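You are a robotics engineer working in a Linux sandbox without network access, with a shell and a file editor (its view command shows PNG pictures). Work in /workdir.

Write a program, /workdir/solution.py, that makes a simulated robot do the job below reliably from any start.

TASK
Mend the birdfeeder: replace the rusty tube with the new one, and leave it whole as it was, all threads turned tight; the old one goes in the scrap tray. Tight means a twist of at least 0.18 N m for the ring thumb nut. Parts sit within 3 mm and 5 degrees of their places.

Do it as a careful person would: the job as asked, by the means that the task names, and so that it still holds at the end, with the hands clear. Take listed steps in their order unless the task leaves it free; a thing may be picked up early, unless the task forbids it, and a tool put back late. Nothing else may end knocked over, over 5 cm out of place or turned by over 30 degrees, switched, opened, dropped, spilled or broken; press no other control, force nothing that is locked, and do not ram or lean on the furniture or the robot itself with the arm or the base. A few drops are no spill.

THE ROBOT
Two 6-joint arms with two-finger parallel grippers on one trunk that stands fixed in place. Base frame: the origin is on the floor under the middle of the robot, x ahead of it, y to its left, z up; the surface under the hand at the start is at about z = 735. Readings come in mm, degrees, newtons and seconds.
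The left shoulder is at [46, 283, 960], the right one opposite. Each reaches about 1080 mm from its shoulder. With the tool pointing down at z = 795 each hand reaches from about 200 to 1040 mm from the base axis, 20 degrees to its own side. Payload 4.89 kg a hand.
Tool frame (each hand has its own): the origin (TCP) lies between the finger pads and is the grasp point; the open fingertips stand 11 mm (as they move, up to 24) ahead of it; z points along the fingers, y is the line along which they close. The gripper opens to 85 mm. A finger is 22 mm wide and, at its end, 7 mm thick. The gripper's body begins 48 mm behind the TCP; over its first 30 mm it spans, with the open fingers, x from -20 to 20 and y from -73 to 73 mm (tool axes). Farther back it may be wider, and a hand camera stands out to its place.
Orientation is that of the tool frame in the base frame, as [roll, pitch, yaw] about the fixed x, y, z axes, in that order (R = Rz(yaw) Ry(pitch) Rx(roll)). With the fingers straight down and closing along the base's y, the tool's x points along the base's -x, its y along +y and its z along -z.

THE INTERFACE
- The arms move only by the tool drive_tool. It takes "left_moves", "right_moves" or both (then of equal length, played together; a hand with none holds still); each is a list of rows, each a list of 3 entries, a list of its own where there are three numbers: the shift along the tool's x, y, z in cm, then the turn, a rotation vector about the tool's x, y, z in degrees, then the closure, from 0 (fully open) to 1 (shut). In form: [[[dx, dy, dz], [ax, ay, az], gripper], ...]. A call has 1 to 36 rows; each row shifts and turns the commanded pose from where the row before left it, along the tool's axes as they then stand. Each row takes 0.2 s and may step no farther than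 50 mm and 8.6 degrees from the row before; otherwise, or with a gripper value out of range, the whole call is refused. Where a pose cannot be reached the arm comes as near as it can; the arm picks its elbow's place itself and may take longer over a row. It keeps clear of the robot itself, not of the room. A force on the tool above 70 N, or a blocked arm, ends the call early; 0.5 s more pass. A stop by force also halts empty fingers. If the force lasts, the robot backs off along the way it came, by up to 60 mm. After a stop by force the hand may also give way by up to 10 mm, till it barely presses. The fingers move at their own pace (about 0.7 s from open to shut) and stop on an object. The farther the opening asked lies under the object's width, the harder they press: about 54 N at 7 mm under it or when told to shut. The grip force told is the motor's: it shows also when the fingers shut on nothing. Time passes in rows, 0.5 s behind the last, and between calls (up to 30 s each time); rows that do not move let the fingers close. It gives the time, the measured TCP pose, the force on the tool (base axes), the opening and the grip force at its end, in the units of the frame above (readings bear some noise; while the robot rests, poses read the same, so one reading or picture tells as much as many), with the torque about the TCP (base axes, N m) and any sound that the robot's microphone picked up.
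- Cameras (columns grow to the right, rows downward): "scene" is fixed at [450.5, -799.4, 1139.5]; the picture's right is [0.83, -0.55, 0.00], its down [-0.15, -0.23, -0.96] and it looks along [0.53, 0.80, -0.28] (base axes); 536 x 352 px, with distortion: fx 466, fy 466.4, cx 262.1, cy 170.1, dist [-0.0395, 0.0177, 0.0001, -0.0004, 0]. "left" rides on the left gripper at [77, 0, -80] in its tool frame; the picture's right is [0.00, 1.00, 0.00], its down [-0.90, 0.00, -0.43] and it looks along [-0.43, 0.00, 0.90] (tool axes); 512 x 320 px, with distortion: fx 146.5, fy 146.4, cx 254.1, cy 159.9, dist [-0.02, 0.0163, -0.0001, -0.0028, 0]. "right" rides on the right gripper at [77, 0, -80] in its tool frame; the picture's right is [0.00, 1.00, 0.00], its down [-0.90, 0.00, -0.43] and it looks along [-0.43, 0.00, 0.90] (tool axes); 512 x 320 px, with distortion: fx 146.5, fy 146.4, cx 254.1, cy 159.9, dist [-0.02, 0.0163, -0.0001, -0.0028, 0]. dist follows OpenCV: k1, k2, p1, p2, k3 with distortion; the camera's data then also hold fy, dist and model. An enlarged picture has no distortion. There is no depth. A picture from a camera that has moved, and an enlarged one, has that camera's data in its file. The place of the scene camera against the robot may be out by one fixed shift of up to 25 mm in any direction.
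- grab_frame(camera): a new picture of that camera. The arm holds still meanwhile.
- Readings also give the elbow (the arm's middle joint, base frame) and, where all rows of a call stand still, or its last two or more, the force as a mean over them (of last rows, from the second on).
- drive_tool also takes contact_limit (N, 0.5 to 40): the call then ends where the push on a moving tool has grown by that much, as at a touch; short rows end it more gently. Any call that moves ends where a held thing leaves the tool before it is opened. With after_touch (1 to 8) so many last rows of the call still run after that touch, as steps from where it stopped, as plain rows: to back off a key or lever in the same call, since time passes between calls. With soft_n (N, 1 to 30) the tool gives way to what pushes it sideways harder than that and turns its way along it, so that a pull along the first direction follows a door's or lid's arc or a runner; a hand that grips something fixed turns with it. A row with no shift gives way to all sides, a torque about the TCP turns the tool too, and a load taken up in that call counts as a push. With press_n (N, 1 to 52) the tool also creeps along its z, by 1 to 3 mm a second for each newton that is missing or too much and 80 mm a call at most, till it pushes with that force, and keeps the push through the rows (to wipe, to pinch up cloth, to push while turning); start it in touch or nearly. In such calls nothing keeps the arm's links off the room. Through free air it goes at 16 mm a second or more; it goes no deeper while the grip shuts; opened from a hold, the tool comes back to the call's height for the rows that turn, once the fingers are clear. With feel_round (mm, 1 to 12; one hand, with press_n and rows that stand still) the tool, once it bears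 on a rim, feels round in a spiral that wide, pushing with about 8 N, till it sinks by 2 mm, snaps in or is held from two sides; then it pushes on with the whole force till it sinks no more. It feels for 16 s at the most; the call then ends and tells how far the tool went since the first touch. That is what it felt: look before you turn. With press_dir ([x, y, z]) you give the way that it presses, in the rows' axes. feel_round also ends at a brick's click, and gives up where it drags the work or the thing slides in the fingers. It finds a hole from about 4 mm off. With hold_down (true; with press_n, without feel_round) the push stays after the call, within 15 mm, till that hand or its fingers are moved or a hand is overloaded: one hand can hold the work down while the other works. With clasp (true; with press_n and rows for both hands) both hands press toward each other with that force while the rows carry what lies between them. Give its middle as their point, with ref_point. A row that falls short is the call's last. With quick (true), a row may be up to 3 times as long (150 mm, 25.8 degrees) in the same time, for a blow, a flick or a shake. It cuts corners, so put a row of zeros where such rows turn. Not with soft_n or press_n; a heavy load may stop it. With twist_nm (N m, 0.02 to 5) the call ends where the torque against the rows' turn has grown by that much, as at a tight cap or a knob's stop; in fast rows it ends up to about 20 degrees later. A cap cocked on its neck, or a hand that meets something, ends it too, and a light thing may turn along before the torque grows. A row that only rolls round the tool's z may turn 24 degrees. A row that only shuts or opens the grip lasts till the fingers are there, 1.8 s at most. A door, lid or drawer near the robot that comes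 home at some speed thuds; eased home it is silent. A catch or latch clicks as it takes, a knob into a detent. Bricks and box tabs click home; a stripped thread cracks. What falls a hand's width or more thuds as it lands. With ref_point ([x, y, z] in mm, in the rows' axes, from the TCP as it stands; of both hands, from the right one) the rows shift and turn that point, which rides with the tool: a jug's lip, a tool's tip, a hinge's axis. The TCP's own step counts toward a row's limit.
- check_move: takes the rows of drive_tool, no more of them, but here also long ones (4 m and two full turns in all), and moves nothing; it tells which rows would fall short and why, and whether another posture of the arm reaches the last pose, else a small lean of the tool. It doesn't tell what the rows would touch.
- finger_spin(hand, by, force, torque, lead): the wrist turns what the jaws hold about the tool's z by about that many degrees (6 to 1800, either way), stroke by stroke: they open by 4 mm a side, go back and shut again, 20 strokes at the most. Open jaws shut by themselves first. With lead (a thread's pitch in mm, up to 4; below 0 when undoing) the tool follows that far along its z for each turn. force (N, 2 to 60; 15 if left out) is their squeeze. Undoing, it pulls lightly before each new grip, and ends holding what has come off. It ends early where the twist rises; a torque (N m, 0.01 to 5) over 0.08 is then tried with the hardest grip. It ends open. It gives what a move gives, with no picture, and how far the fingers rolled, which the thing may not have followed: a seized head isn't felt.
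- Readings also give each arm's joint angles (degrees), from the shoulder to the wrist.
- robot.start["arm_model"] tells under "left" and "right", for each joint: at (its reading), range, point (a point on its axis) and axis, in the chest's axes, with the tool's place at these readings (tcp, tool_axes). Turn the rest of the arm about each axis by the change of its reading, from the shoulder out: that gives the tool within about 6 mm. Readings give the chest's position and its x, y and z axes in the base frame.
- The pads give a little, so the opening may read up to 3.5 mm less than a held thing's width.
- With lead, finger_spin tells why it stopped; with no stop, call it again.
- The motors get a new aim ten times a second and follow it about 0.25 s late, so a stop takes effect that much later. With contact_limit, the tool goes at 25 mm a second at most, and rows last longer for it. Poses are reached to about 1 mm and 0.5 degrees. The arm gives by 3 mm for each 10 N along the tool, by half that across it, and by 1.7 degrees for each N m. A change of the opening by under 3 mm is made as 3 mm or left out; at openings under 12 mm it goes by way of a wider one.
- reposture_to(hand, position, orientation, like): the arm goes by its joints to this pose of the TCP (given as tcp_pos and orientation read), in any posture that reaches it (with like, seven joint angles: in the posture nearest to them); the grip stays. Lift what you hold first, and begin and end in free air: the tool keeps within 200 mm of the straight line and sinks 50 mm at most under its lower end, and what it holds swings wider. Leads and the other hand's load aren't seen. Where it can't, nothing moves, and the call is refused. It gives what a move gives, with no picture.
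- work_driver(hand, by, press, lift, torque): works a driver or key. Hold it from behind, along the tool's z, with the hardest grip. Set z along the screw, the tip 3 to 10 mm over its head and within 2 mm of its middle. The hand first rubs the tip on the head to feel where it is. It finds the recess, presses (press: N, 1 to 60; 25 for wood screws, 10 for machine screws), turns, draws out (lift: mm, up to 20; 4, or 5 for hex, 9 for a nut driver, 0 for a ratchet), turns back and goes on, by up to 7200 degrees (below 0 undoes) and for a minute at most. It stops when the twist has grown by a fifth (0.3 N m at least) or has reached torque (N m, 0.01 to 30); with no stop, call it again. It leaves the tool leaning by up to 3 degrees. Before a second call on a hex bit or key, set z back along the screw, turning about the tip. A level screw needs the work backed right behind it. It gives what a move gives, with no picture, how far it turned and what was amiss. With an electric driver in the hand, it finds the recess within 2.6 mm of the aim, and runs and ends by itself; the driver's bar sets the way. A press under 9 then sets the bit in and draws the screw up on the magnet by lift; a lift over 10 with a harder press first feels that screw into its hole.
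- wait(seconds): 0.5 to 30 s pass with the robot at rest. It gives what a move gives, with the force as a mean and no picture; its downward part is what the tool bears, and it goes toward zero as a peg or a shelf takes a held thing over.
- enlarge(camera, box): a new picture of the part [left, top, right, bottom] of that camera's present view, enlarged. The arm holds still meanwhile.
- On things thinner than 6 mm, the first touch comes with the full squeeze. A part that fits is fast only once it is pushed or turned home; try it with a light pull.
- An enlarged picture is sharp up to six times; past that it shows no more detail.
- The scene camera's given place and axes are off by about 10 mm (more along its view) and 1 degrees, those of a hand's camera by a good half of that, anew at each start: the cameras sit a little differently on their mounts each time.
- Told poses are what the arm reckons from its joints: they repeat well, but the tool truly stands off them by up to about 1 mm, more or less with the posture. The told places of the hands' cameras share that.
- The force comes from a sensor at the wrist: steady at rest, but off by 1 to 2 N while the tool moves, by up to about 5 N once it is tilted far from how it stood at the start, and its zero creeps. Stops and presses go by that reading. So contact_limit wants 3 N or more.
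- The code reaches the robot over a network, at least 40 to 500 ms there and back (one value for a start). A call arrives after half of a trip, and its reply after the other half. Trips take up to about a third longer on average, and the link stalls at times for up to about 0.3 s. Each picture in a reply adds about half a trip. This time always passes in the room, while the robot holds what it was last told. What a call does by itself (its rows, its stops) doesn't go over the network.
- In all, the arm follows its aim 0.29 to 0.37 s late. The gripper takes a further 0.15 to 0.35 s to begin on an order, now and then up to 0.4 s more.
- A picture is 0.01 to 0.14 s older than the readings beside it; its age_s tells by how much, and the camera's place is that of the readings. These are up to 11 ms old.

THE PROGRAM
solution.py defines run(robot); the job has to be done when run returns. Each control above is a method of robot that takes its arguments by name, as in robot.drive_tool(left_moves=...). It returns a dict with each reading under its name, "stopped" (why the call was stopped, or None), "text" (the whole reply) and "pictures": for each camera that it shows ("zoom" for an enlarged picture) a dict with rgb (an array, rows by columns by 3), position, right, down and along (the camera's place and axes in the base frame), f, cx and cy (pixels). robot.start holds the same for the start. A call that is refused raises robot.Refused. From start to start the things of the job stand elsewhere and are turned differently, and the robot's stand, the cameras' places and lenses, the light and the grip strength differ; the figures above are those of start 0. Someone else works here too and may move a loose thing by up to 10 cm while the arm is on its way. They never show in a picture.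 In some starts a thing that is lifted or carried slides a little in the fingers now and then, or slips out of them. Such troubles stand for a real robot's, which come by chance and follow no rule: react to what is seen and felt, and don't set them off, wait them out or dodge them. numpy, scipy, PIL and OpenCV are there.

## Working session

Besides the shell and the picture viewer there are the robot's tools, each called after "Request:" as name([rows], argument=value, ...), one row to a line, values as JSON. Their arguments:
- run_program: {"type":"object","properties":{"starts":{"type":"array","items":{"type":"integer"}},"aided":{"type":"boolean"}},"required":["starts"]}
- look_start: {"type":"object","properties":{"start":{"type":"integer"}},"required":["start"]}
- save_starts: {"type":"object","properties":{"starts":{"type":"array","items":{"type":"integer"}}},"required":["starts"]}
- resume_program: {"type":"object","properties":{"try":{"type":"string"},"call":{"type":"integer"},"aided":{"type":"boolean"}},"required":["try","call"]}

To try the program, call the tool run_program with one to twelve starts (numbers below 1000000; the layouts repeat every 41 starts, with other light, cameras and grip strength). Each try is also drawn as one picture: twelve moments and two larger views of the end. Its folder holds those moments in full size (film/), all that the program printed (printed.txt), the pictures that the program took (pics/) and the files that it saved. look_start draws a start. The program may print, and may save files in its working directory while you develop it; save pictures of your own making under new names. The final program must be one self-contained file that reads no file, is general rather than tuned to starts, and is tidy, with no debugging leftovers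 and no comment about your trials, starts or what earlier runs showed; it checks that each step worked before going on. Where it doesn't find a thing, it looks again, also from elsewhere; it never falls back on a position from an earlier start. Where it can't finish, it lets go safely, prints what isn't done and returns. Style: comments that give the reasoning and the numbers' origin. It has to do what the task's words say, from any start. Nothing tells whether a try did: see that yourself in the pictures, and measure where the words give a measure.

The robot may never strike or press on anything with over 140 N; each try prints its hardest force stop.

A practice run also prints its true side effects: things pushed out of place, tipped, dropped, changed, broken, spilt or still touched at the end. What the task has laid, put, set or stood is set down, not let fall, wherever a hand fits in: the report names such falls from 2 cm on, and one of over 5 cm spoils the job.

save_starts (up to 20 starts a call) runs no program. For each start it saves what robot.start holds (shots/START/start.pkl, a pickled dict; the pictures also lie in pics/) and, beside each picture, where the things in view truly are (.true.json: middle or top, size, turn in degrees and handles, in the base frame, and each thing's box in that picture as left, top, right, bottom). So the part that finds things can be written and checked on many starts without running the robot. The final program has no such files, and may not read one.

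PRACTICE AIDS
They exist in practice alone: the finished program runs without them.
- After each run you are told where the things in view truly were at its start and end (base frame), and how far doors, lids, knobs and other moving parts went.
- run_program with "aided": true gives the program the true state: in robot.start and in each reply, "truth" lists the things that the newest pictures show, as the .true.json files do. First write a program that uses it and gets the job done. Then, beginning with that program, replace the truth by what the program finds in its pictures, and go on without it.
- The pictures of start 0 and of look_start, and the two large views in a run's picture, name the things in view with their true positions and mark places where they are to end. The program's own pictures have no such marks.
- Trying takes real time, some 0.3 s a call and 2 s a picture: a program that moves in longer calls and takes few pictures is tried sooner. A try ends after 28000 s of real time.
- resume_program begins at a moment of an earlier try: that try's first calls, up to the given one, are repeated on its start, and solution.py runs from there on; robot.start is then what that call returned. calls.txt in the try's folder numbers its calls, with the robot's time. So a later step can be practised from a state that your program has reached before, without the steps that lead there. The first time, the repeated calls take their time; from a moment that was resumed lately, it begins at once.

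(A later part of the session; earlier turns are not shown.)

```bash
cd /workdir; for s in 0 11; do echo == $s; grep -A32 "over_nut" runs/011_start$s/printed.txt | grep -v "^DONE" | sed 's/ o \[[^]]*\]//; s/  */ /g' | cut -c1-170; done
```

```text
== 0
 INHAND over_nut [0.2 0.1 5.5] tilt 0 yaw -87.0 w 26.0
 414.2 r move p [ 8.503e+02 -3.000e-01 9.167e+02] e [ 0.3 -0.3 -0.3] F [ 0.29 -0.11 -1.07] M [0.01 0.04 0.01] w 26.0 gf 53.7 j7 -0.1 
 415.6 r move p [ 8.503e+02 -3.000e-01 9.167e+02] e [ 0. 0. -0.3] F [ 0.5 0. -1. ] M [-0.02 0.08 0.02] w 26.0 gf 53.9 j7 -0.1 
 417.5 r down p [ 8.502e+02 -5.000e-01 9.068e+02] e [0. 0. 0.] F [-0.1 0.4 0.1] M [-0.04 -0.02 -0.01] w 26.0 gf 53.4 j7 -0.1 stopped in row 4 (right hand): the force on t
 418.8 r move p [ 8.502e+02 -5.000e-01 9.068e+02] e [ 0. 0. -1.] F [-0.6 0.1 -1.9] M [-0.02 -0.01 0.01] w 26.0 gf 53.4 j7 -0.1 
 421.4 r roll p [851.1 -1. 907.5] e [ 0.9 -0.5 -0.3] F [ 0.7 -0.7 -3. ] M [-0.02 0.09 -0.46] w 25.6 gf 54.1 j7 -159.1 
 422.8 r move p [851.1 -1. 907.5] e [ 0.9 -0.5 1.7] F [ 2.6 -1.4 0. ] M [-0.03 0.06 -0.37] w 25.6 gf 53.4 j7 -159.2 
 427.9 r roll p [851.5 -1.9 905.6] e [ 1.3 -1.4 1.6] F [ 1.5 -4.9 -0.3] M [0.02 0.05 0.02] w 25.6 gf 53.8 j7 159.9 
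 430.4 r grip p [851.5 -1.9 905.6] e [ 1.3 -1.4 1.6] F [-0.24 -0.05 -0.09] M [-0.06 0.01 0. ] w 39.6 gf 0.1 j7 160.0 
 434.3 r roll p [ 8.508e+02 -3.000e-01 9.044e+02] e [0.6 0.2 0.4] F [-0.3 0.1 -0.3] M [-0.02 -0.03 0. ] w 39.6 gf 0.2 j7 -159.9 
 436.3 r grip p [ 8.510e+02 -9.000e-01 9.046e+02] e [ 0.8 -0.4 0.6] F [-0.25 -1.13 0.03] M [-0.12 -0.01 -0.02] w 25.6 gf 53.4 j7 -159.7 
 441.8 r roll p [850.9 -2.8 903.2] e [ 0.7 -2.3 1. ] F [ 1.8 -5.5 0.5] M [-0.19 0.19 0.02] w 25.2 gf 53.1 j7 160.5 
 443.9 r grip p [850.9 -2.9 903.2] e [ 0.7 -2.4 1. ] F [0.44 0.22 0.03] M [-0.08 0.01 0. ] w 40.0 gf 0.0 j7 160.8 
 447.9 r roll p [ 8.504e+02 -1.000e-01 9.030e+02] e [0.2 0.4 0.8] F [ 0.1 0.3 -0.2] M [-0.03 0.02 0.01] w 40.0 gf 0.1 j7 -160.7 
 449.7 r grip p [850.8 -1.7 903. ] e [ 0.6 -1.2 0.8] F [-0.67 -2.07 -0.07] M [-0.08 0.01 0.03] w 25.2 gf 53.6 j7 -160.5 
 453.8 r roll p [851.4 -2.6 901.3] e [ 1.2 -2.1 0.8] F [ 0. -6.5 -0.3] M [0. 0.1 0.03] w 25.2 gf 54.0 j7 159.5 
 456.5 r grip p [851.4 -2.8 901.2] e [ 1.2 -2.3 0.7] F [ 0.32 0.03 -0.23] M [-0.08 0.07 0.03] w 40.0 gf 0.0 j7 159.6 
 460.4 r roll p [ 8.503e+02 -1.000e-01 9.010e+02] e [0.1 0.4 0.5] F [ 0. 0. -0.3] M [-0.01 0.01 0.01] w 40.0 gf 0.1 j7 -160.3 
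 462.4 r grip p [850.5 -1.8 901.7] e [ 0.3 -1.3 1.2] F [-0.61 -2.51 -0.01] M [-0.11 0.07 0.01] w 25.6 gf 53.8 j7 -160.1 
 467.5 r roll p [850.9 -3.2 899.6] e [ 0.7 -2.7 0.9] F [ 0.1 -7.3 0. ] M [-0.07 0.19 0.03] w 25.6 gf 54.0 j7 160.1 
 470.0 r grip p [850.9 -3.3 899.7] e [ 0.7 -2.8 1. ] F [ 0.14 -0.28 -0.21] M [0.02 0.05 0. ] w 40.4 gf 0.0 j7 160.3 
 473.9 r roll p [ 8.506e+02 -2.000e-01 8.998e+02] e [0.4 0.3 1.1] F [ 0.3 0. -0.4] M [-0.03 0.06 0.01] w 40.4 gf 0.0 j7 -160.6 
 475.9 r grip p [850.9 -2. 900.1] e [ 0.7 -1.5 1.4] F [-0.85 -2.83 -0.18] M [ 0.01 -0.03 -0.01] w 26.0 gf 53.5 j7 -160.4 
 479.7 r roll p [ 8.504e+02 -1.000e-01 8.989e+02] e [0. 0. 0.] F [-6. 2.6 -0.6] M [ 0.11 0. -0.1 ] w 26.0 gf 53.4 j7 32.4 stopped in row 10 (right hand): the torque grew 
 481.8 r grip p [ 8.503e+02 -1.000e-01 8.989e+02] e [-0.1 0. 0. ] F [ 0.14 -0.27 -0.55] M [0.03 0.07 0.01] w 40.0 gf 0.0 j7 32.3 
 484.2 r roll p [852.2 -2.7 899.1] e [ 1.8 -2.6 0.2] F [ 0. 0.2 -0.1] M [-0.03 0. 0. ] w 40.0 gf 0.0 j7 -100.8 
 486.2 r grip p [851.1 -3.5 898.9] e [ 0.7 -3.4 0. ] F [-2.5 -1.16 -0.03] M [-0.09 0.13 0.01] w 26.0 gf 54.0 j7 -100.6 
 490.6 r roll p [ 8.506e+02 -3.000e-01 8.992e+02] e [0. 0. 0.] F [3.7 2.8 0. ] M [-0.04 0.02 -0.19] w 25.2 gf 54.0 j7 -71.2 stopped in row 11 (right hand): the torque gre
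 492.7 r grip p [ 8.506e+02 -3.000e-01 8.992e+02] e [0. 0. 0.] F [ 0.49 -0.16 -0.15] M [0.01 0.08 0.02] w 45.2 gf 0.2 j7 -71.3 
 494.0 r move p [ 8.502e+02 -9.000e-01 9.232e+02] e [-0.4 -0.6 -1. ] F [ 0.2 0. -0.8] M [0. 0.04 0. ] w 45.2 gf 0.0 j7 -71.4 
 MOVED new tube [850.0, 0.0, 782.0] [850.0, 7.0, 782.0] -72.0 0
 MOVED feeder roof [849.0, 0.0, 844.0] [850.0, 7.0, 844.0] -83.0 0
 MOVED spacer bead [849.0, 0.0, 866.0] [850.0, 7.0, 866.0] -83.0 0
== 11
 INHAND over_nut [ 0.9 -0.4 5.9] tilt 0 yaw -86.0 w 26.0
 321.5 l move p [699.7 149.4 916.7] e [-0.3 -0.6 -0.3] F [-0.66 0.25 -0.95] M [-0.06 -0.08 -0.01] w 26.0 gf 44.4 j7 0.0 
 322.5 l move p [701. 150. 916.4] e [ 0.3 -0.4 -0.6] F [-0.9 0.2 -1. ] M [-0.02 -0.14 -0.01] w 26.0 gf 44.3 j7 0.0 
 324.1 l down p [700.5 150. 906.7] e [0. 0. 0.] F [-0.5 0.2 0.7] M [-0.05 -0.04 -0.01] w 26.0 gf 43.0 j7 -0.1 stopped in row 4 (left hand): the force on the tool changed 
 325.1 l move p [700.5 150. 906.7] e [ 0. 0. -1.] F [ 0.4 0.3 -2.4] M [-0.04 0.03 0. ] w 26.0 gf 44.1 j7 -0.1 
 327.4 l roll p [700.7 149.3 907.7] e [ 0.2 -0.7 0. ] F [-2. -2.5 -2.4] M [-0.04 0. -0.2 ] w 25.6 gf 43.3 j7 159.8 
 328.4 l move p [700.7 149.3 907.7] e [ 0.2 -0.7 2. ] F [-3.3 -1.6 1.4] M [-0.09 0.01 -0.17] w 25.6 gf 43.4 j7 159.9 
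 332.4 l roll p [700.4 149.2 905.8] e [-0.1 -0.8 1.9] F [-3.5 -1.8 1.3] M [ 0. -0.03 0.03] w 25.6 gf 43.6 j7 -159.6 
 334.2 l grip p [700.4 149.2 905.8] e [-0.1 -0.8 1.9] F [-0.34 0.06 -0.1 ] M [-0.03 -0.01 0. ] w 40.3 gf 0.1 j7 -159.5 
 337.9 l roll p [701. 150.3 904.6] e [0.5 0.3 0.7] F [-0.3 0.6 -0.2] M [-0.07 -0.05 0. ] w 40.3 gf 0.1 j7 159.5 
 339.5 l grip p [700.7 149.6 904.4] e [ 0.2 -0.4 0.5] F [-0.99 -0.86 -0.03] M [-0.1 0.01 -0.01] w 26.0 gf 44.2 j7 159.5 
 343.9 l roll p [700.3 149.3 902.6] e [-0.2 -0.7 0.5] F [-2.6 -2.1 0.1] M [ 0.02 -0.06 0.02] w 26.0 gf 43.9 j7 -160.8 
 345.5 l grip p [701. 150.1 902.7] e [0.5 0.1 0.6] F [-1.18 -0.72 0.06] M [ 0.02 -0.06 -0.01] w 39.9 gf 0.0 j7 -160.6 
 349.3 l roll p [700.7 149.9 902.9] e [ 0.2 -0.1 0.8] F [-0.6 0.4 -0.1] M [-0.04 -0.09 -0.01] w 39.9 gf 0.0 j7 160.1 
 350.9 l grip p [700.4 149.2 903.2] e [-0.1 -0.8 1.1] F [-0.9 -0.52 0.05] M [-0.09 -0.01 0. ] w 26.0 gf 43.8 j7 160.1 
 355.7 l roll p [700.6 149.2 901.4] e [ 0.1 -0.8 1. ] F [-1.8 -2.5 -0.3] M [ 0.06 -0.02 0.03] w 26.0 gf 44.0 j7 -160.0 
 357.6 l grip p [701.2 149.9 901.2] e [ 0.7 -0.1 0.8] F [-1.23 -0.93 0.11] M [-0.01 -0.1 0. ] w 39.9 gf 0.3 j7 -160.1 
 361.3 l roll p [700.9 150.1 901.7] e [0.4 0.1 1.3] F [-0.3 0.2 -0.4] M [-0.02 -0.05 -0.01] w 39.9 gf 0.0 j7 159.9 
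 362.9 l grip p [700.5 149.8 901.9] e [ 0. -0.2 1.5] F [-1.17 -0.84 -0.1 ] M [-0.1 -0.03 -0.01] w 26.0 gf 43.7 j7 159.9 
 367.7 l roll p [700.3 149.3 900.1] e [-0.2 -0.7 1.5] F [-2.3 -2.3 -0.1] M [ 0.07 -0.09 0.03] w 26.0 gf 43.7 j7 -160.3 
 369.1 l grip p [701. 150.1 900.4] e [0.5 0.1 1.8] F [-1.1 -0.9 -0.18] M [ 0.01 -0.09 -0.01] w 39.9 gf 0.0 j7 -160.2 
 372.8 l roll p [700.9 150.1 900. ] e [0.4 0.1 1.4] F [-0.6 0.3 -0.1] M [-0.04 -0.1 0.01] w 39.9 gf 0.0 j7 160.1 
 374.2 l grip p [700.6 149.6 900.2] e [ 0.1 -0.4 1.6] F [-1.04 -0.8 0.04] M [-0.11 -0.03 0. ] w 26.0 gf 43.7 j7 160.0 
 377.3 l roll p [700.4 149.6 899. ] e [0. 0. 0.] F [-2.3 1.9 -0.2] M [-0.03 -0.06 -0.08] w 25.6 gf 43.6 j7 -30.1 stopped in row 10 (left hand): the torque grew by the amo
 378.7 l grip p [700.9 149.4 899.2] e [ 0.5 -0.2 0.2] F [-1.43 0.87 -0.06] M [ 0.02 -0.09 0. ] w 40.3 gf 0.0 j7 -30.1 
 380.8 l roll p [700.9 149.3 899.4] e [ 0.5 -0.3 0.4] F [-0.4 0.3 -0.4] M [-0.03 -0.07 -0.01] w 40.3 gf 0.1 j7 100.2 
 382.4 l grip p [700.8 149.3 899.5] e [ 0.4 -0.3 0.5] F [-0.79 0.04 -0.2 ] M [0.04 0. 0.01] w 25.6 gf 44.0 j7 100.1 
 384.5 l roll p [700.8 149.3 899.4] e [0. 0. 0.] F [-0.2 0. 0.1] M [ 0.02 -0.03 -0.21] w 25.6 gf 43.6 j7 89.0 stopped in row 5 (left hand): the torque grew by the amount 
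 385.9 l grip p [700.8 149.3 899.5] e [0. 0. 0.1] F [-0.41 -0.15 -0.1 ] M [ 0.05 -0.08 -0.01] w 44.7 gf 0.0 j7 89.6 
 386.9 l move p [700.7 149.6 924.8] e [-0.1 0.3 0.4] F [-0.7 0.2 -1.1] M [-0.03 -0.1 -0.02] w 44.7 gf 0.2 j7 89.5 
 388.9 l roll p [700.5 149.7 924.7] e [-0.3 0.4 0.3] F [-0.5 0. -0.2] M [ 0. -0.07 -0.01] w 44.7 gf 0.0 j7 -0.2 
 389.9 l move p [700.6 149.5 930. ] e [-0.2 0.2 0. ] F [-0.5 0.2 -0.3] M [-0.02 -0.07 -0.01] w 44.7 gf 0.1 j7 0.0 
 392.7 l move p [ 427.8 367.2 1119.7] e [-2.2 -2.8 -0.3] F [ 0.1 0.2 -0.5] M [-0.02 0. 0. ] w 84.8 gf 0.1 j7 -12.5 
```

```bash
cd /workdir; cat > pm.py <<'E'
import sys,pickle,cv2,numpy as np,glob,re
def mosaic(ims,out,cols=4,sc=1.0):
    ims=[(n,cv2.resize(np.ascontiguousarray(i),None,fx=sc,fy=sc,interpolation=cv2.INTER_AREA if sc<1 else cv2.INTER_CUBIC)) for n,i in ims]
    H=max(i.shape[0] for n,i in ims);W=max(i.shape[1] for n,i in ims)
    rows=(len(ims)+cols-1)//cols
    M=np.zeros((rows*H,cols*W,3),np.uint8)
    for k,(n,i) in enumerate(ims):
        i=i.copy();cv2.putText(i,n,(3,13),0,0.45,(255,255,0),1)
        M[k//cols*H:k//cols*H+i.shape[0],k%cols*W:k%cols*W+i.shape[1]]=i
    cv2.imwrite(out,M[...,::-1])
if __name__=='__main__':
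    out,cols,sc=sys.argv[1],int(sys.argv[2]),float(sys.argv[3])
    ims=[]
    for f in sys.argv[4:]:
        d=pickle.load(open(f,'rb'));ims.append((f.split('start')[-1][:-4],d['pic']['rgb'][::-1,::-1]))
    mosaic(ims,out,cols,sc)
E
python3 pm.py v/a.png 5 0.75 runs/011_start37/s00*.pkl runs/011_start37/s01[0-8]*.pkl runs/011_start37/*new.pkl runs/011_start0/*end_nut.pkl; ls runs/011_start37/*.pkl | wc -l; du -sh runs; df -h . | tail -1; grep -h "stopped" runs/011_start0/printed.txt | head -1 | cut -c1-50
```

```text
70
439M	runs
/dev/vda        252G  1.9G   80G   3% /
{'stopped': None, 'text': 'right hand would fall s
```

View /workdir/v/a.png

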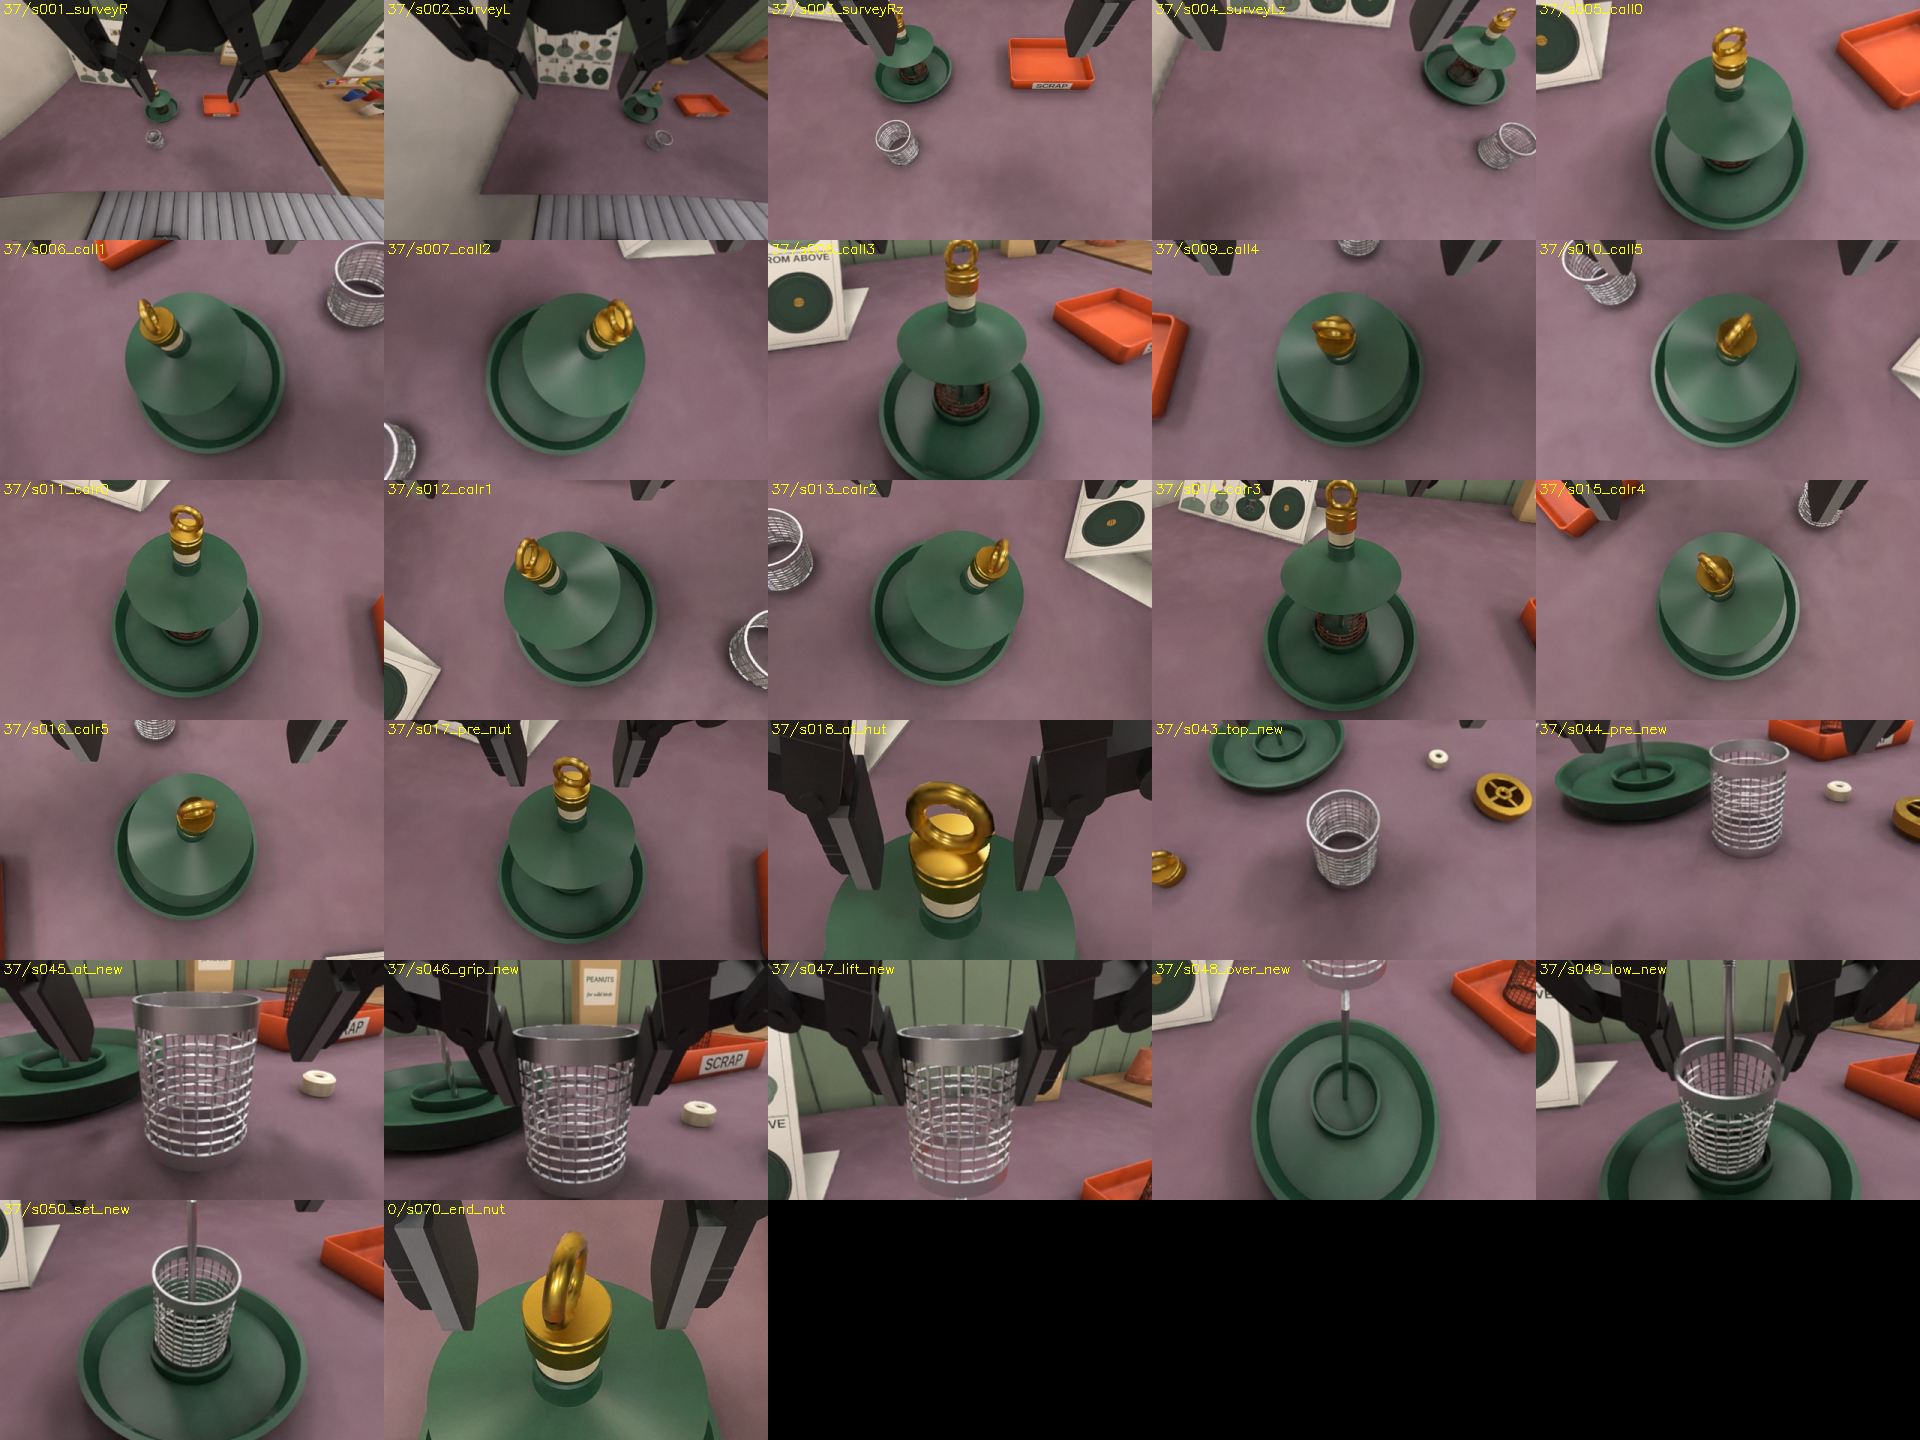

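```bash
cd /workdir; ls; cat lib1.py; wc -l aided1.py
```

```text
aided1.py
lib0.py
lib1.py
mos.py
pics
pm.py
runs
shots
solution.py
start0
tab.py
v
import numpy as np, cv2, math, pickle
from scipy.spatial.transform import Rotation as Rot
def rpy(o): return Rot.from_euler('xyz',o,degrees=True).as_matrix()
DOWN=np.diag([-1.,1,-1])
def Rz(a): return Rot.from_euler('z',a,degrees=True).as_matrix()
def Ry(a): return Rot.from_euler('y',a,degrees=True).as_matrix()
def Rx(a): return Rot.from_euler('x',a,degrees=True).as_matrix()
def project(c,P):
    P=np.atleast_2d(P)-np.array(c['position'])
    x=P@np.array(c['right']);y=P@np.array(c['down']);z=P@np.array(c['along'])
    x=x/z;y=y/z
    if c.get('dist') is not None:
        k1,k2,p1,p2,k3=c['dist'];r2=x*x+y*y;g=1+k1*r2+k2*r2*r2+k3*r2**3
        x,y=x*g+2*p1*x*y+p2*(r2+2*x*x),y*g+p1*(r2+2*y*y)+2*p2*x*y
    return np.stack([c['f']*x+c['cx'],c.get('fy',c['f'])*y+c['cy']],-1)
def truth(rep,name):
    for t in rep.get('truth') or []:
        if t['name']==name: return t
def short(rep,h):
    print('   ',[l for l in rep['text'].split('\n') if not any(k in l for k in('joint','elbow','chest','left_' if h=='right' else 'right_'))])
Z3=[0.,0.,0.]
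class Arm:
    def __init__(s,bot,h):
        s.b=bot;s.h=h;s.sync();s.g=0.0 if s.width>83 else 1.0
    def sync(s): s.cp,s.cR=s.p,s.R
    @property
    def p(s): return np.array(s.b.last[s.h+'_tcp_pos'],float)
    @property
    def R(s): return rpy(s.b.last[s.h+'_orientation'])
    @property
    def width(s): return s.b.last[s.h+'_width']
    @property
    def F(s): return np.array(s.b.last.get(s.h+'_mean force',s.b.last[s.h+'_wrist_force']))
    @property
    def M(s): return np.array(s.b.last[s.h+'_moment'])
    @property
    def j7(s): return s.b.last[s.h+'_joint angles'][6]
    def send(s,rows,tag='',**k):
        for i in range(0,len(rows),36):
            s.b.last=s.b.r.drive_tool(**{s.h+'_moves':rows[i:i+36]},**k)
            if s.b.last['stopped']: s.sync();break
            for d,a,g in rows[i:i+36]:
                s.cp=s.cp+s.cR@np.array(d)*10;s.cR=s.cR@Rot.from_rotvec(a,degrees=True).as_matrix()
        if 'press_n' in k or 'soft_n' in k: s.sync()
        L=s.b.last
        print(f"{L['time_s']:6.1f} {s.h[0]} {tag:8s} p",s.p,'e',np.round(s.p-s.cp,1),'o',L[s.h+'_orientation'],'F',s.F,'M',s.M,'w',s.width,'gf',L[s.h+'_gripper_force'],'j7',s.j7,(L['stopped'] or '')[:90])
        ex=[l for l in L['text'].split('\n') if not any(k in l for k in('time_s','left_','right_','chest','joints allow','stopped'))]
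        if ex: print('      ',ex)
        return L['stopped']
    def move(s,p=None,R=None,w=None,step=40,astep=8,still=0,tag='move',**k):
        p=s.cp if p is None else np.array(p,float);R=s.cR if R is None else R
        if w is not None: s.g=float(np.clip(1-w/85,0,1))
        rv=Rot.from_matrix(s.cR.T@R).as_rotvec(degrees=True)
        n=max(1,int(math.ceil(max(np.linalg.norm(p-s.cp)/step,np.linalg.norm(rv)/astep))))
        rows=[];Rc=s.cR
        for i in range(n):
            rows.append([list(map(float,Rc.T@(p-s.cp)/n/10)),list(map(float,rv/n)),s.g])
            Rc=Rc@Rot.from_rotvec(rv/n,degrees=True).as_matrix()
        return s.send(rows+[[Z3,Z3,s.g]]*still,tag,**k)
    def by(s,d,**k): return s.move(s.cp+np.array(d,float),**k)
    def grip(s,w):
        s.g=float(np.clip(1-w/85,0,1));return s.send([[Z3,Z3,s.g]],'grip')
    def roll(s,a,dz=0,rate=24,**k):
        n=int(math.ceil(abs(a)/rate))
        return s.send([[[0,0,dz/n/10],[0,0,a/n],s.g]]*n,'roll',**k)
class Bot:
    def __init__(s,robot):
        s.r=robot;s.last=robot.start;s.L=Arm(s,'left');s.R=Arm(s,'right');s.n=0
    def zoom(s,cam,P,rad,name=None,c=None):
        rep=s.r.grab_frame(camera=cam);c=rep['pictures'][cam]
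        u=project(c,P)[0];d=np.dot(np.array(P)-c['position'],c['along']);r=rad*c['f']/d
        H,W=c['rgb'].shape[:2]
        box=[max(0,u[0]-r*1.6),max(0,u[1]-r),min(W,u[0]+r*1.6),min(H,u[1]+r)]
        z=s.r.enlarge(camera=cam,box=[int(b) for b in box])
        z=z['pictures']['zoom']
        if name:
            cv2.imwrite(name+'.png',z['rgb'][...,::-1]);pickle.dump((z,c,{k:v for k,v in rep.items() if k!='pictures'}),open(name+'.pkl','wb'))
        return z
    def tr(s,cam='scene'):
        for t in s.r.grab_frame(camera=cam)['truth']:
            if t['name'] not in('scrap','leaflet','scrap tray'): print('      T',t['name'],t['centre'],t['size'],t['yaw'],t['tilt'],t['foot_top_z'])
214 aided1.py
```

```bash
cd /workdir; diff lib1.py aided1.py | grep '^>' | cut -c3-; cat pm.py; cat mos.py
```

```text
A=np.array
BASE={'left':A([60,420.]),'right':A([60,-420.])}
def reach(h,p,R):
    W=p-242*R[:,2];d=W[:2]-BASE[h];r=np.linalg.norm(d);s=1 if h=='left' else -1
    a=math.atan2(d[1],d[0])+s*math.asin(133.5/r);f=A([math.cos(a),math.sin(a),0]);n=A([-f[1],f[0],0])
    u=np.cross(R[:,2],n);u/=np.linalg.norm(u);W1=W-100*u
    return 817-math.hypot((W1[:2]-BASE[h])@f[:2],W1[2]-960)
def heading(h,p):
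    d=A(p[:2])-BASE[h];s=1 if h=='left' else -1
    return math.degrees(math.atan2(d[1],d[0])+s*math.asin(133.5/np.linalg.norm(d)))
def ori(yaw,tilt): return Rz(yaw)@Ry(-tilt)@DOWN
class Lost(Exception): pass
def run(robot):
    try: job(robot)
    except Lost as e:
        print('LOST',e)
        robot.wait(seconds=2)
        r=robot.grab_frame(camera='scene');print(r['truth'])
        for c in('left','right'): print(robot.grab_frame(camera=c)['truth'])
def job(robot):
    b=Bot(robot);L,R=b.L,b.R
    mount={}
    for a in(L,R):
        c=robot.start['pictures'][a.h]
        mount[a.h]=(a.R.T@(c['position']-a.p),a.R.T@np.stack([c['right'],c['down'],c['along']],1),c)
    T={}
    def note(rep):
        for t in rep.get('truth') or []:
            o=T.get(t['name']);T[t['name']]=t
            if o and 'centre' in t and t['name'] not in held and np.linalg.norm(A(o['centre'])-t['centre'])>3: print('   MOVED',t['name'],o['centre'],t['centre'],t['yaw'],t['tilt'])
    held=set();note(robot.start)
    def shot(a,P,rad,tag):
        if P is None: rep=robot.grab_frame(camera=a.h);z=rep['pictures'][a.h]
        else:
            t,Q,c=mount[a.h];Q=a.R@Q
            c=dict(c,position=a.p+a.R@t,right=Q[:,0],down=Q[:,1],along=Q[:,2])
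            u=project(c,P)[0];r=max(27,rad*c['f']/np.dot(P-c['position'],c['along']))
            box=[max(0,u[0]-r*1.6),max(0,u[1]-r),min(512,u[0]+r*1.6),min(320,u[1]+r)]
            rep=robot.enlarge(camera=a.h,box=[int(x) for x in box]);z=rep['pictures']['zoom']
        b.n+=1;note(rep)
        pickle.dump(dict(pic=z,hand=a.h,tag=tag,p=a.p,R=a.R,w=a.width,truth=dict(T),keys=list(rep)),open(f's{b.n:03d}_{tag}.pkl','wb'))
        return rep
    def pos(n): return A([*T[n]['centre'][:2],T[n]['foot_top_z'][0]])
    HOME={'left':A([430,370,1120.]),'right':A([430,-390,1120.])}
    def home(a): a.move(A([*a.cp[:2],max(a.cp[2],930)]));a.move(HOME[a.h],DOWN,w=85)
    R.move([600,-200,1100],ori(0,8));L.move([600,250,1100],ori(0,8))
    shot(R,None,0,'surveyR');shot(L,None,0,'surveyL')
    shot(R,A([750,-150,735.]),230,'surveyRz');shot(L,A([750,200,735.]),230,'surveyLz')
    F=pos('feeder roof');F[2]=735
    S,O=(L,R) if F[1]>10 else (R,L)
    print(robot.check_move(right_moves=[[[-80,0,0],Z3,0]]))
    def calib(a):
        hd=heading(a.h,F)
        for i,(roll,tilt,back) in enumerate(((0,22,60),(85,22,60),(-85,22,60),(0,38,0),(150,10,40),(-150,10,40))):
            Q=ori(hd,tilt);p=F+[0,0,150]-Q[:,2]*(50+back)
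            while reach(a.h,p,Q)<15: p=p-8*A([math.cos(math.radians(hd)),math.sin(math.radians(hd)),0])
            if i==0: a.move(p,Q)
            else:
                cur=Rot.from_matrix(ori(hd,last[1]).T@a.cR).as_rotvec(degrees=True)[2]
                a.move(p,Q@Rz(last[0]));a.roll(roll-last[0])
            last=(roll,tilt)
            shot(a,F+[0,0,60],115,f'cal{a.h[0]}{i}')
        a.roll(-last[0])
    home(S);calib(O);home(O);calib(S)
    hd=heading(S.h,F);sg=1 if S.h=='right' else -1
    def inhand(a,n,dz,rad,tag):
        shot(a,a.p+a.R[:,2]*dz,rad,tag);t=T[n]
        print('   INHAND',tag,np.round(a.R.T@(A(t['centre'])-a.p),1),'tilt',t['tilt'],'yaw',t['yaw'],'w',a.width)
        if a.width<10: raise Lost(tag)
    N=pos('new tube')
    cands=[F+[x,y,0] for x in range(-290,-100,20) for y in range(-300,300,20)]
    used=[(N,130),(N-[110,0,0],80),(F,110)]
    def spot(r):
        c=min((c for c in cands if all(np.linalg.norm((c-u)[:2])>ru+r for u,ru in used) and reach(S.h,c+[0,0,170],DOWN)>20),key=lambda c:np.linalg.norm(c-F))
        used.append((c,r+15));return c
    P={'ring thumb nut':(26,138,45,13,40),'spacer bead':(26,124,42,11,40),'feeder roof':(41.5,95,45,55,75),'brass collar':(31,76,78,28,50)}
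    D=ori(hd,0)
    S.move(F+[0,0,215]-30*D[:,0]*-1,ori(hd,10),w=45);shot(S,F+[0,0,80],105,'pre_nut')
    F[:2]=pos('feeder roof')[:2]
    S.move(F+[0,0,190],D);S.move(F+[0,0,164]);shot(S,F+[0,0,150],35,'at_nut');held.add('ring thumb nut')
    for k in range(7):
        S.roll(160-sg*S.j7);S.grip(0);S.roll(-320,dz=-2*320/360)
        z=S.cp[2]
        if k>=3:
            if not S.by([0,0,4],step=1,contact_limit=4,tag='pull'): break
            S.move([F[0],F[1],z])
        S.grip(40)
    S.by([0,0,6]);S.roll(-sg*S.j7)
    for n,(gz,seat,w,r,rad) in P.items():
        k=n.split()[-1];tilt=0 if k=='nut' or reach(S.h,F+[0,0,160+gz],D)>15 else 8
        Q=ori(hd,tilt)
        if k!='nut':
            S.move(A([*S.cp[:2],920]));S.move(F+[0,0,190],Q,w=w);shot(S,F+[0,0,60],100,'pre_'+k)
            S.move(F+[0,0,seat+gz],Q);S.grip(0);held.add(n);inhand(S,n,gz-8,rad,'grip_'+k)
            S.move(F+[0,0,156+gz],step=15)
        inhand(S,n,gz-8,rad,'lift_'+k)
        c=spot(r+10);S.move(c+[0,0,156+gz]);S.move(c+[0,0,gz+10]);inhand(S,n,gz-8,rad,'park_'+k)
        S.by([0,0,-16],step=2,contact_limit=4,tag='down');S.grip(w);S.by([0,0,70]);shot(S,c+[0,0,10],75,'parked_'+k);held.discard(n)
    if S is L: home(L)
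    Q=ori(heading('right',F),35);ax=Q[:,2];n='rusty tube'
    G=F+[0,0,68]-ax*8
    R.move(A([*R.cp[:2],max(930,R.cp[2])]),w=85);R.move(G-ax*70+[0,0,70],Q);R.move(G-ax*70);shot(R,F+[0,0,40],85,'pre_old');R.move(G);R.grip(0);held.add(n);inhand(R,n,15,55,'grip_old')
    R.by([0,0,146],step=15);inhand(R,n,15,55,'lift_old')
    tr=A(T['scrap tray']['centre']);tr[2]=739
    R.move(tr+[0,0,200]-ax*8);shot(R,tr,130,'tray');tr[:2]=T['scrap tray']['centre'][:2]
    R.move(tr+[0,0,67]-ax*8);inhand(R,n,15,55,'park_old');R.by([0,0,-16],step=2,contact_limit=4,tag='down');R.grip(85);R.move(R.cp-ax*70);shot(R,tr+[0,0,30],100,'scrapped');held.discard(n);home(R)
    n='new tube';N=pos(n);Q=ori(heading('left',N),35);ax=Q[:,2]
    L.move(N+[-20,0,190],ori(heading('left',N),15));shot(L,N+[0,0,36],100,'top_new');N=pos(n)
    L.move(N+[0,0,57]-ax*78,Q);shot(L,N+[0,0,36],70,'pre_new');N=pos(n)
    L.move(N+[0,0,57]-ax*78,Q);L.move(N+[0,0,57]-ax*8);shot(L,N+[0,0,36],55,'at_new');L.grip(0);held.add(n);inhand(L,n,15,55,'grip_new')
    L.by([0,0,160],step=20);Q=ori(heading('left',F),35);ax=Q[:,2];L.move(F+[0,0,217]-ax*8,Q);inhand(L,n,15,55,'lift_new');shot(L,F+[0,0,20],110,'over_new')
    L.move(F+[0,0,57+30]-ax*8,step=15);inhand(L,n,35,80,'low_new')
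    L.by([0,0,-24],step=2,contact_limit=5,tag='down');L.grip(85);L.move(L.cp-ax*70);shot(L,F+[0,0,40],85,'set_new');held.discard(n)
    if S is R: home(L)
    for n,(gz,seat,w,r,rad) in reversed(P.items()):
        k=n.split()[-1];tilt=0 if k=='nut' or reach(S.h,F+[0,0,160+gz],D)>15 else 8
        Q=ori(hd,tilt);c=pos(n)
        S.move(A([*S.cp[:2],max(S.cp[2],925)]));S.move(c+[0,0,190],Q,w=w);S.move(c+[0,0,gz+65]);shot(S,c+[0,0,10],75,'find_'+k);c=pos(n)
        S.move(c+[0,0,gz+40]);S.move(c+[0,0,gz]);S.grip(0);held.add(n);inhand(S,n,gz-8,rad,'regrip_'+k)
        S.move(c+[0,0,gz+156]);S.move(F+[0,0,gz+156]);inhand(S,n,gz-8,rad,'over_'+k);shot(S,F+[0,0,60],100,'dish_'+k)
        S.by([0,0,0]);off=pos(n)-S.p;S.move(A([*(F-off)[:2],S.cp[2]]))
        S.by([0,0,seat-156-5],step=5,contact_limit=5,tag='down')
        if k=='nut': break
        S.grip(w);S.move(F+[0,0,190]);shot(S,F+[0,0,60],100,'set_'+k);held.discard(n)
    S.by([0,0,1]);S.roll(-160-sg*S.j7);S.by([0,0,-2])
    for k in range(7):
        st=S.roll(320,dz=2*320/360,twist_nm=0.12)
        if st: break
        S.grip(40);S.roll(-160-sg*S.j7);S.grip(0)
    S.grip(40);S.roll(-100-sg*S.j7);S.grip(0)
    S.roll(100,rate=3,twist_nm=0.3)
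    S.grip(45);S.by([0,0,25]);shot(S,F+[0,0,150],35,'end_nut');S.roll(-sg*S.j7);home(S)
    print('DONE',T)
import sys,pickle,cv2,numpy as np,glob,re
def mosaic(ims,out,cols=4,sc=1.0):
    ims=[(n,cv2.resize(np.ascontiguousarray(i),None,fx=sc,fy=sc,interpolation=cv2.INTER_AREA if sc<1 else cv2.INTER_CUBIC)) for n,i in ims]
    H=max(i.shape[0] for n,i in ims);W=max(i.shape[1] for n,i in ims)
    rows=(len(ims)+cols-1)//cols
    M=np.zeros((rows*H,cols*W,3),np.uint8)
    for k,(n,i) in enumerate(ims):
        i=i.copy();cv2.putText(i,n,(3,13),0,0.45,(255,255,0),1)
        M[k//cols*H:k//cols*H+i.shape[0],k%cols*W:k%cols*W+i.shape[1]]=i
    cv2.imwrite(out,M[...,::-1])
if __name__=='__main__':
    out,cols,sc=sys.argv[1],int(sys.argv[2]),float(sys.argv[3])
    ims=[]
    for f in sys.argv[4:]:
        d=pickle.load(open(f,'rb'));ims.append((f.split('start')[-1][:-4],d['pic']['rgb'][::-1,::-1]))
    mosaic(ims,out,cols,sc)
import sys,cv2,numpy as np
# usage: mos.py out cols scale rot files...
out,cols,sc,rot=sys.argv[1],int(sys.argv[2]),float(sys.argv[3]),int(sys.argv[4])
fs=sys.argv[5:]
ims=[]
for f in fs:
    im=cv2.imread(f)
    if im is None: continue
    if rot: im=im[::-1,::-1]
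    im=cv2.resize(im,None,fx=sc,fy=sc,interpolation=cv2.INTER_CUBIC)
    cv2.putText(im,'/'.join(f.split('/')[-1:])[:-4],(3,14),0,0.5,(0,255,255),1)
    ims.append(im)
H=max(i.shape[0] for i in ims);W=max(i.shape[1] for i in ims)
rows=(len(ims)+cols-1)//cols
M=np.zeros((rows*H,cols*W,3),np.uint8)
for k,i in enumerate(ims):
    M[k//cols*H:k//cols*H+i.shape[0],k%cols*W:k%cols*W+i.shape[1]]=i
cv2.imwrite(out,M);print(M.shape,[i.shape for i in ims][:3])
```

```bash
cd /workdir; ls runs; ls runs/011_start0 | head -100 | tr '\n' ' '; python pm.py v/a.png 4 0.9 runs/011_start0/s0{01,02,03,04,05,06,07,08,09,10,17,18,19,20,21,22}_*.pkl
```

```text
002_start1
004_start3
005_start3
006_start3
007_start3
008_start3
009_start3
010_start3
011_start0
011_start1
011_start11
011_start17
011_start22
011_start37
calls.txt film film.png pics printed.txt s001_surveyR.pkl s002_surveyL.pkl s003_surveyRz.pkl s004_surveyLz.pkl s005_call0.pkl s006_call1.pkl s007_call2.pkl s008_call3.pkl s009_call4.pkl s010_call5.pkl s011_calr0.pkl s012_calr1.pkl s013_calr2.pkl s014_calr3.pkl s015_calr4.pkl s016_calr5.pkl s017_pre_nut.pkl s018_at_nut.pkl s019_lift_nut.pkl s020_park_nut.pkl s021_parked_nut.pkl s022_pre_bead.pkl s023_grip_bead.pkl s024_lift_bead.pkl s025_park_bead.pkl s026_parked_bead.pkl s027_pre_roof.pkl s028_grip_roof.pkl s029_lift_roof.pkl s030_park_roof.pkl s031_parked_roof.pkl s032_pre_collar.pkl s033_grip_collar.pkl s034_lift_collar.pkl s035_park_collar.pkl s036_parked_collar.pkl s037_pre_old.pkl s038_grip_old.pkl s039_lift_old.pkl s040_tray.pkl s041_park_old.pkl s042_scrapped.pkl s043_top_new.pkl s044_pre_new.pkl s045_at_new.pkl s046_grip_new.pkl s047_lift_new.pkl s048_over_new.pkl s049_low_new.pkl s050_set_new.pkl s051_find_collar.pkl s052_regrip_collar.pkl s053_over_collar.pkl s054_dish_collar.pkl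 s055_set_collar.pkl s056_find_roof.pkl s057_regrip_roof.pkl s058_over_roof.pkl s059_dish_roof.pkl s060_set_roof.pkl s061_find_bead.pkl s062_regrip_bead.pkl s063_over_bead.pkl s064_dish_bead.pkl s065_set_bead.pkl s066_find_nut.pkl s067_regrip_nut.pkl s068_over_nut.pkl s069_dish_nut.pkl s070_end_nut.pkl solution.py 
```

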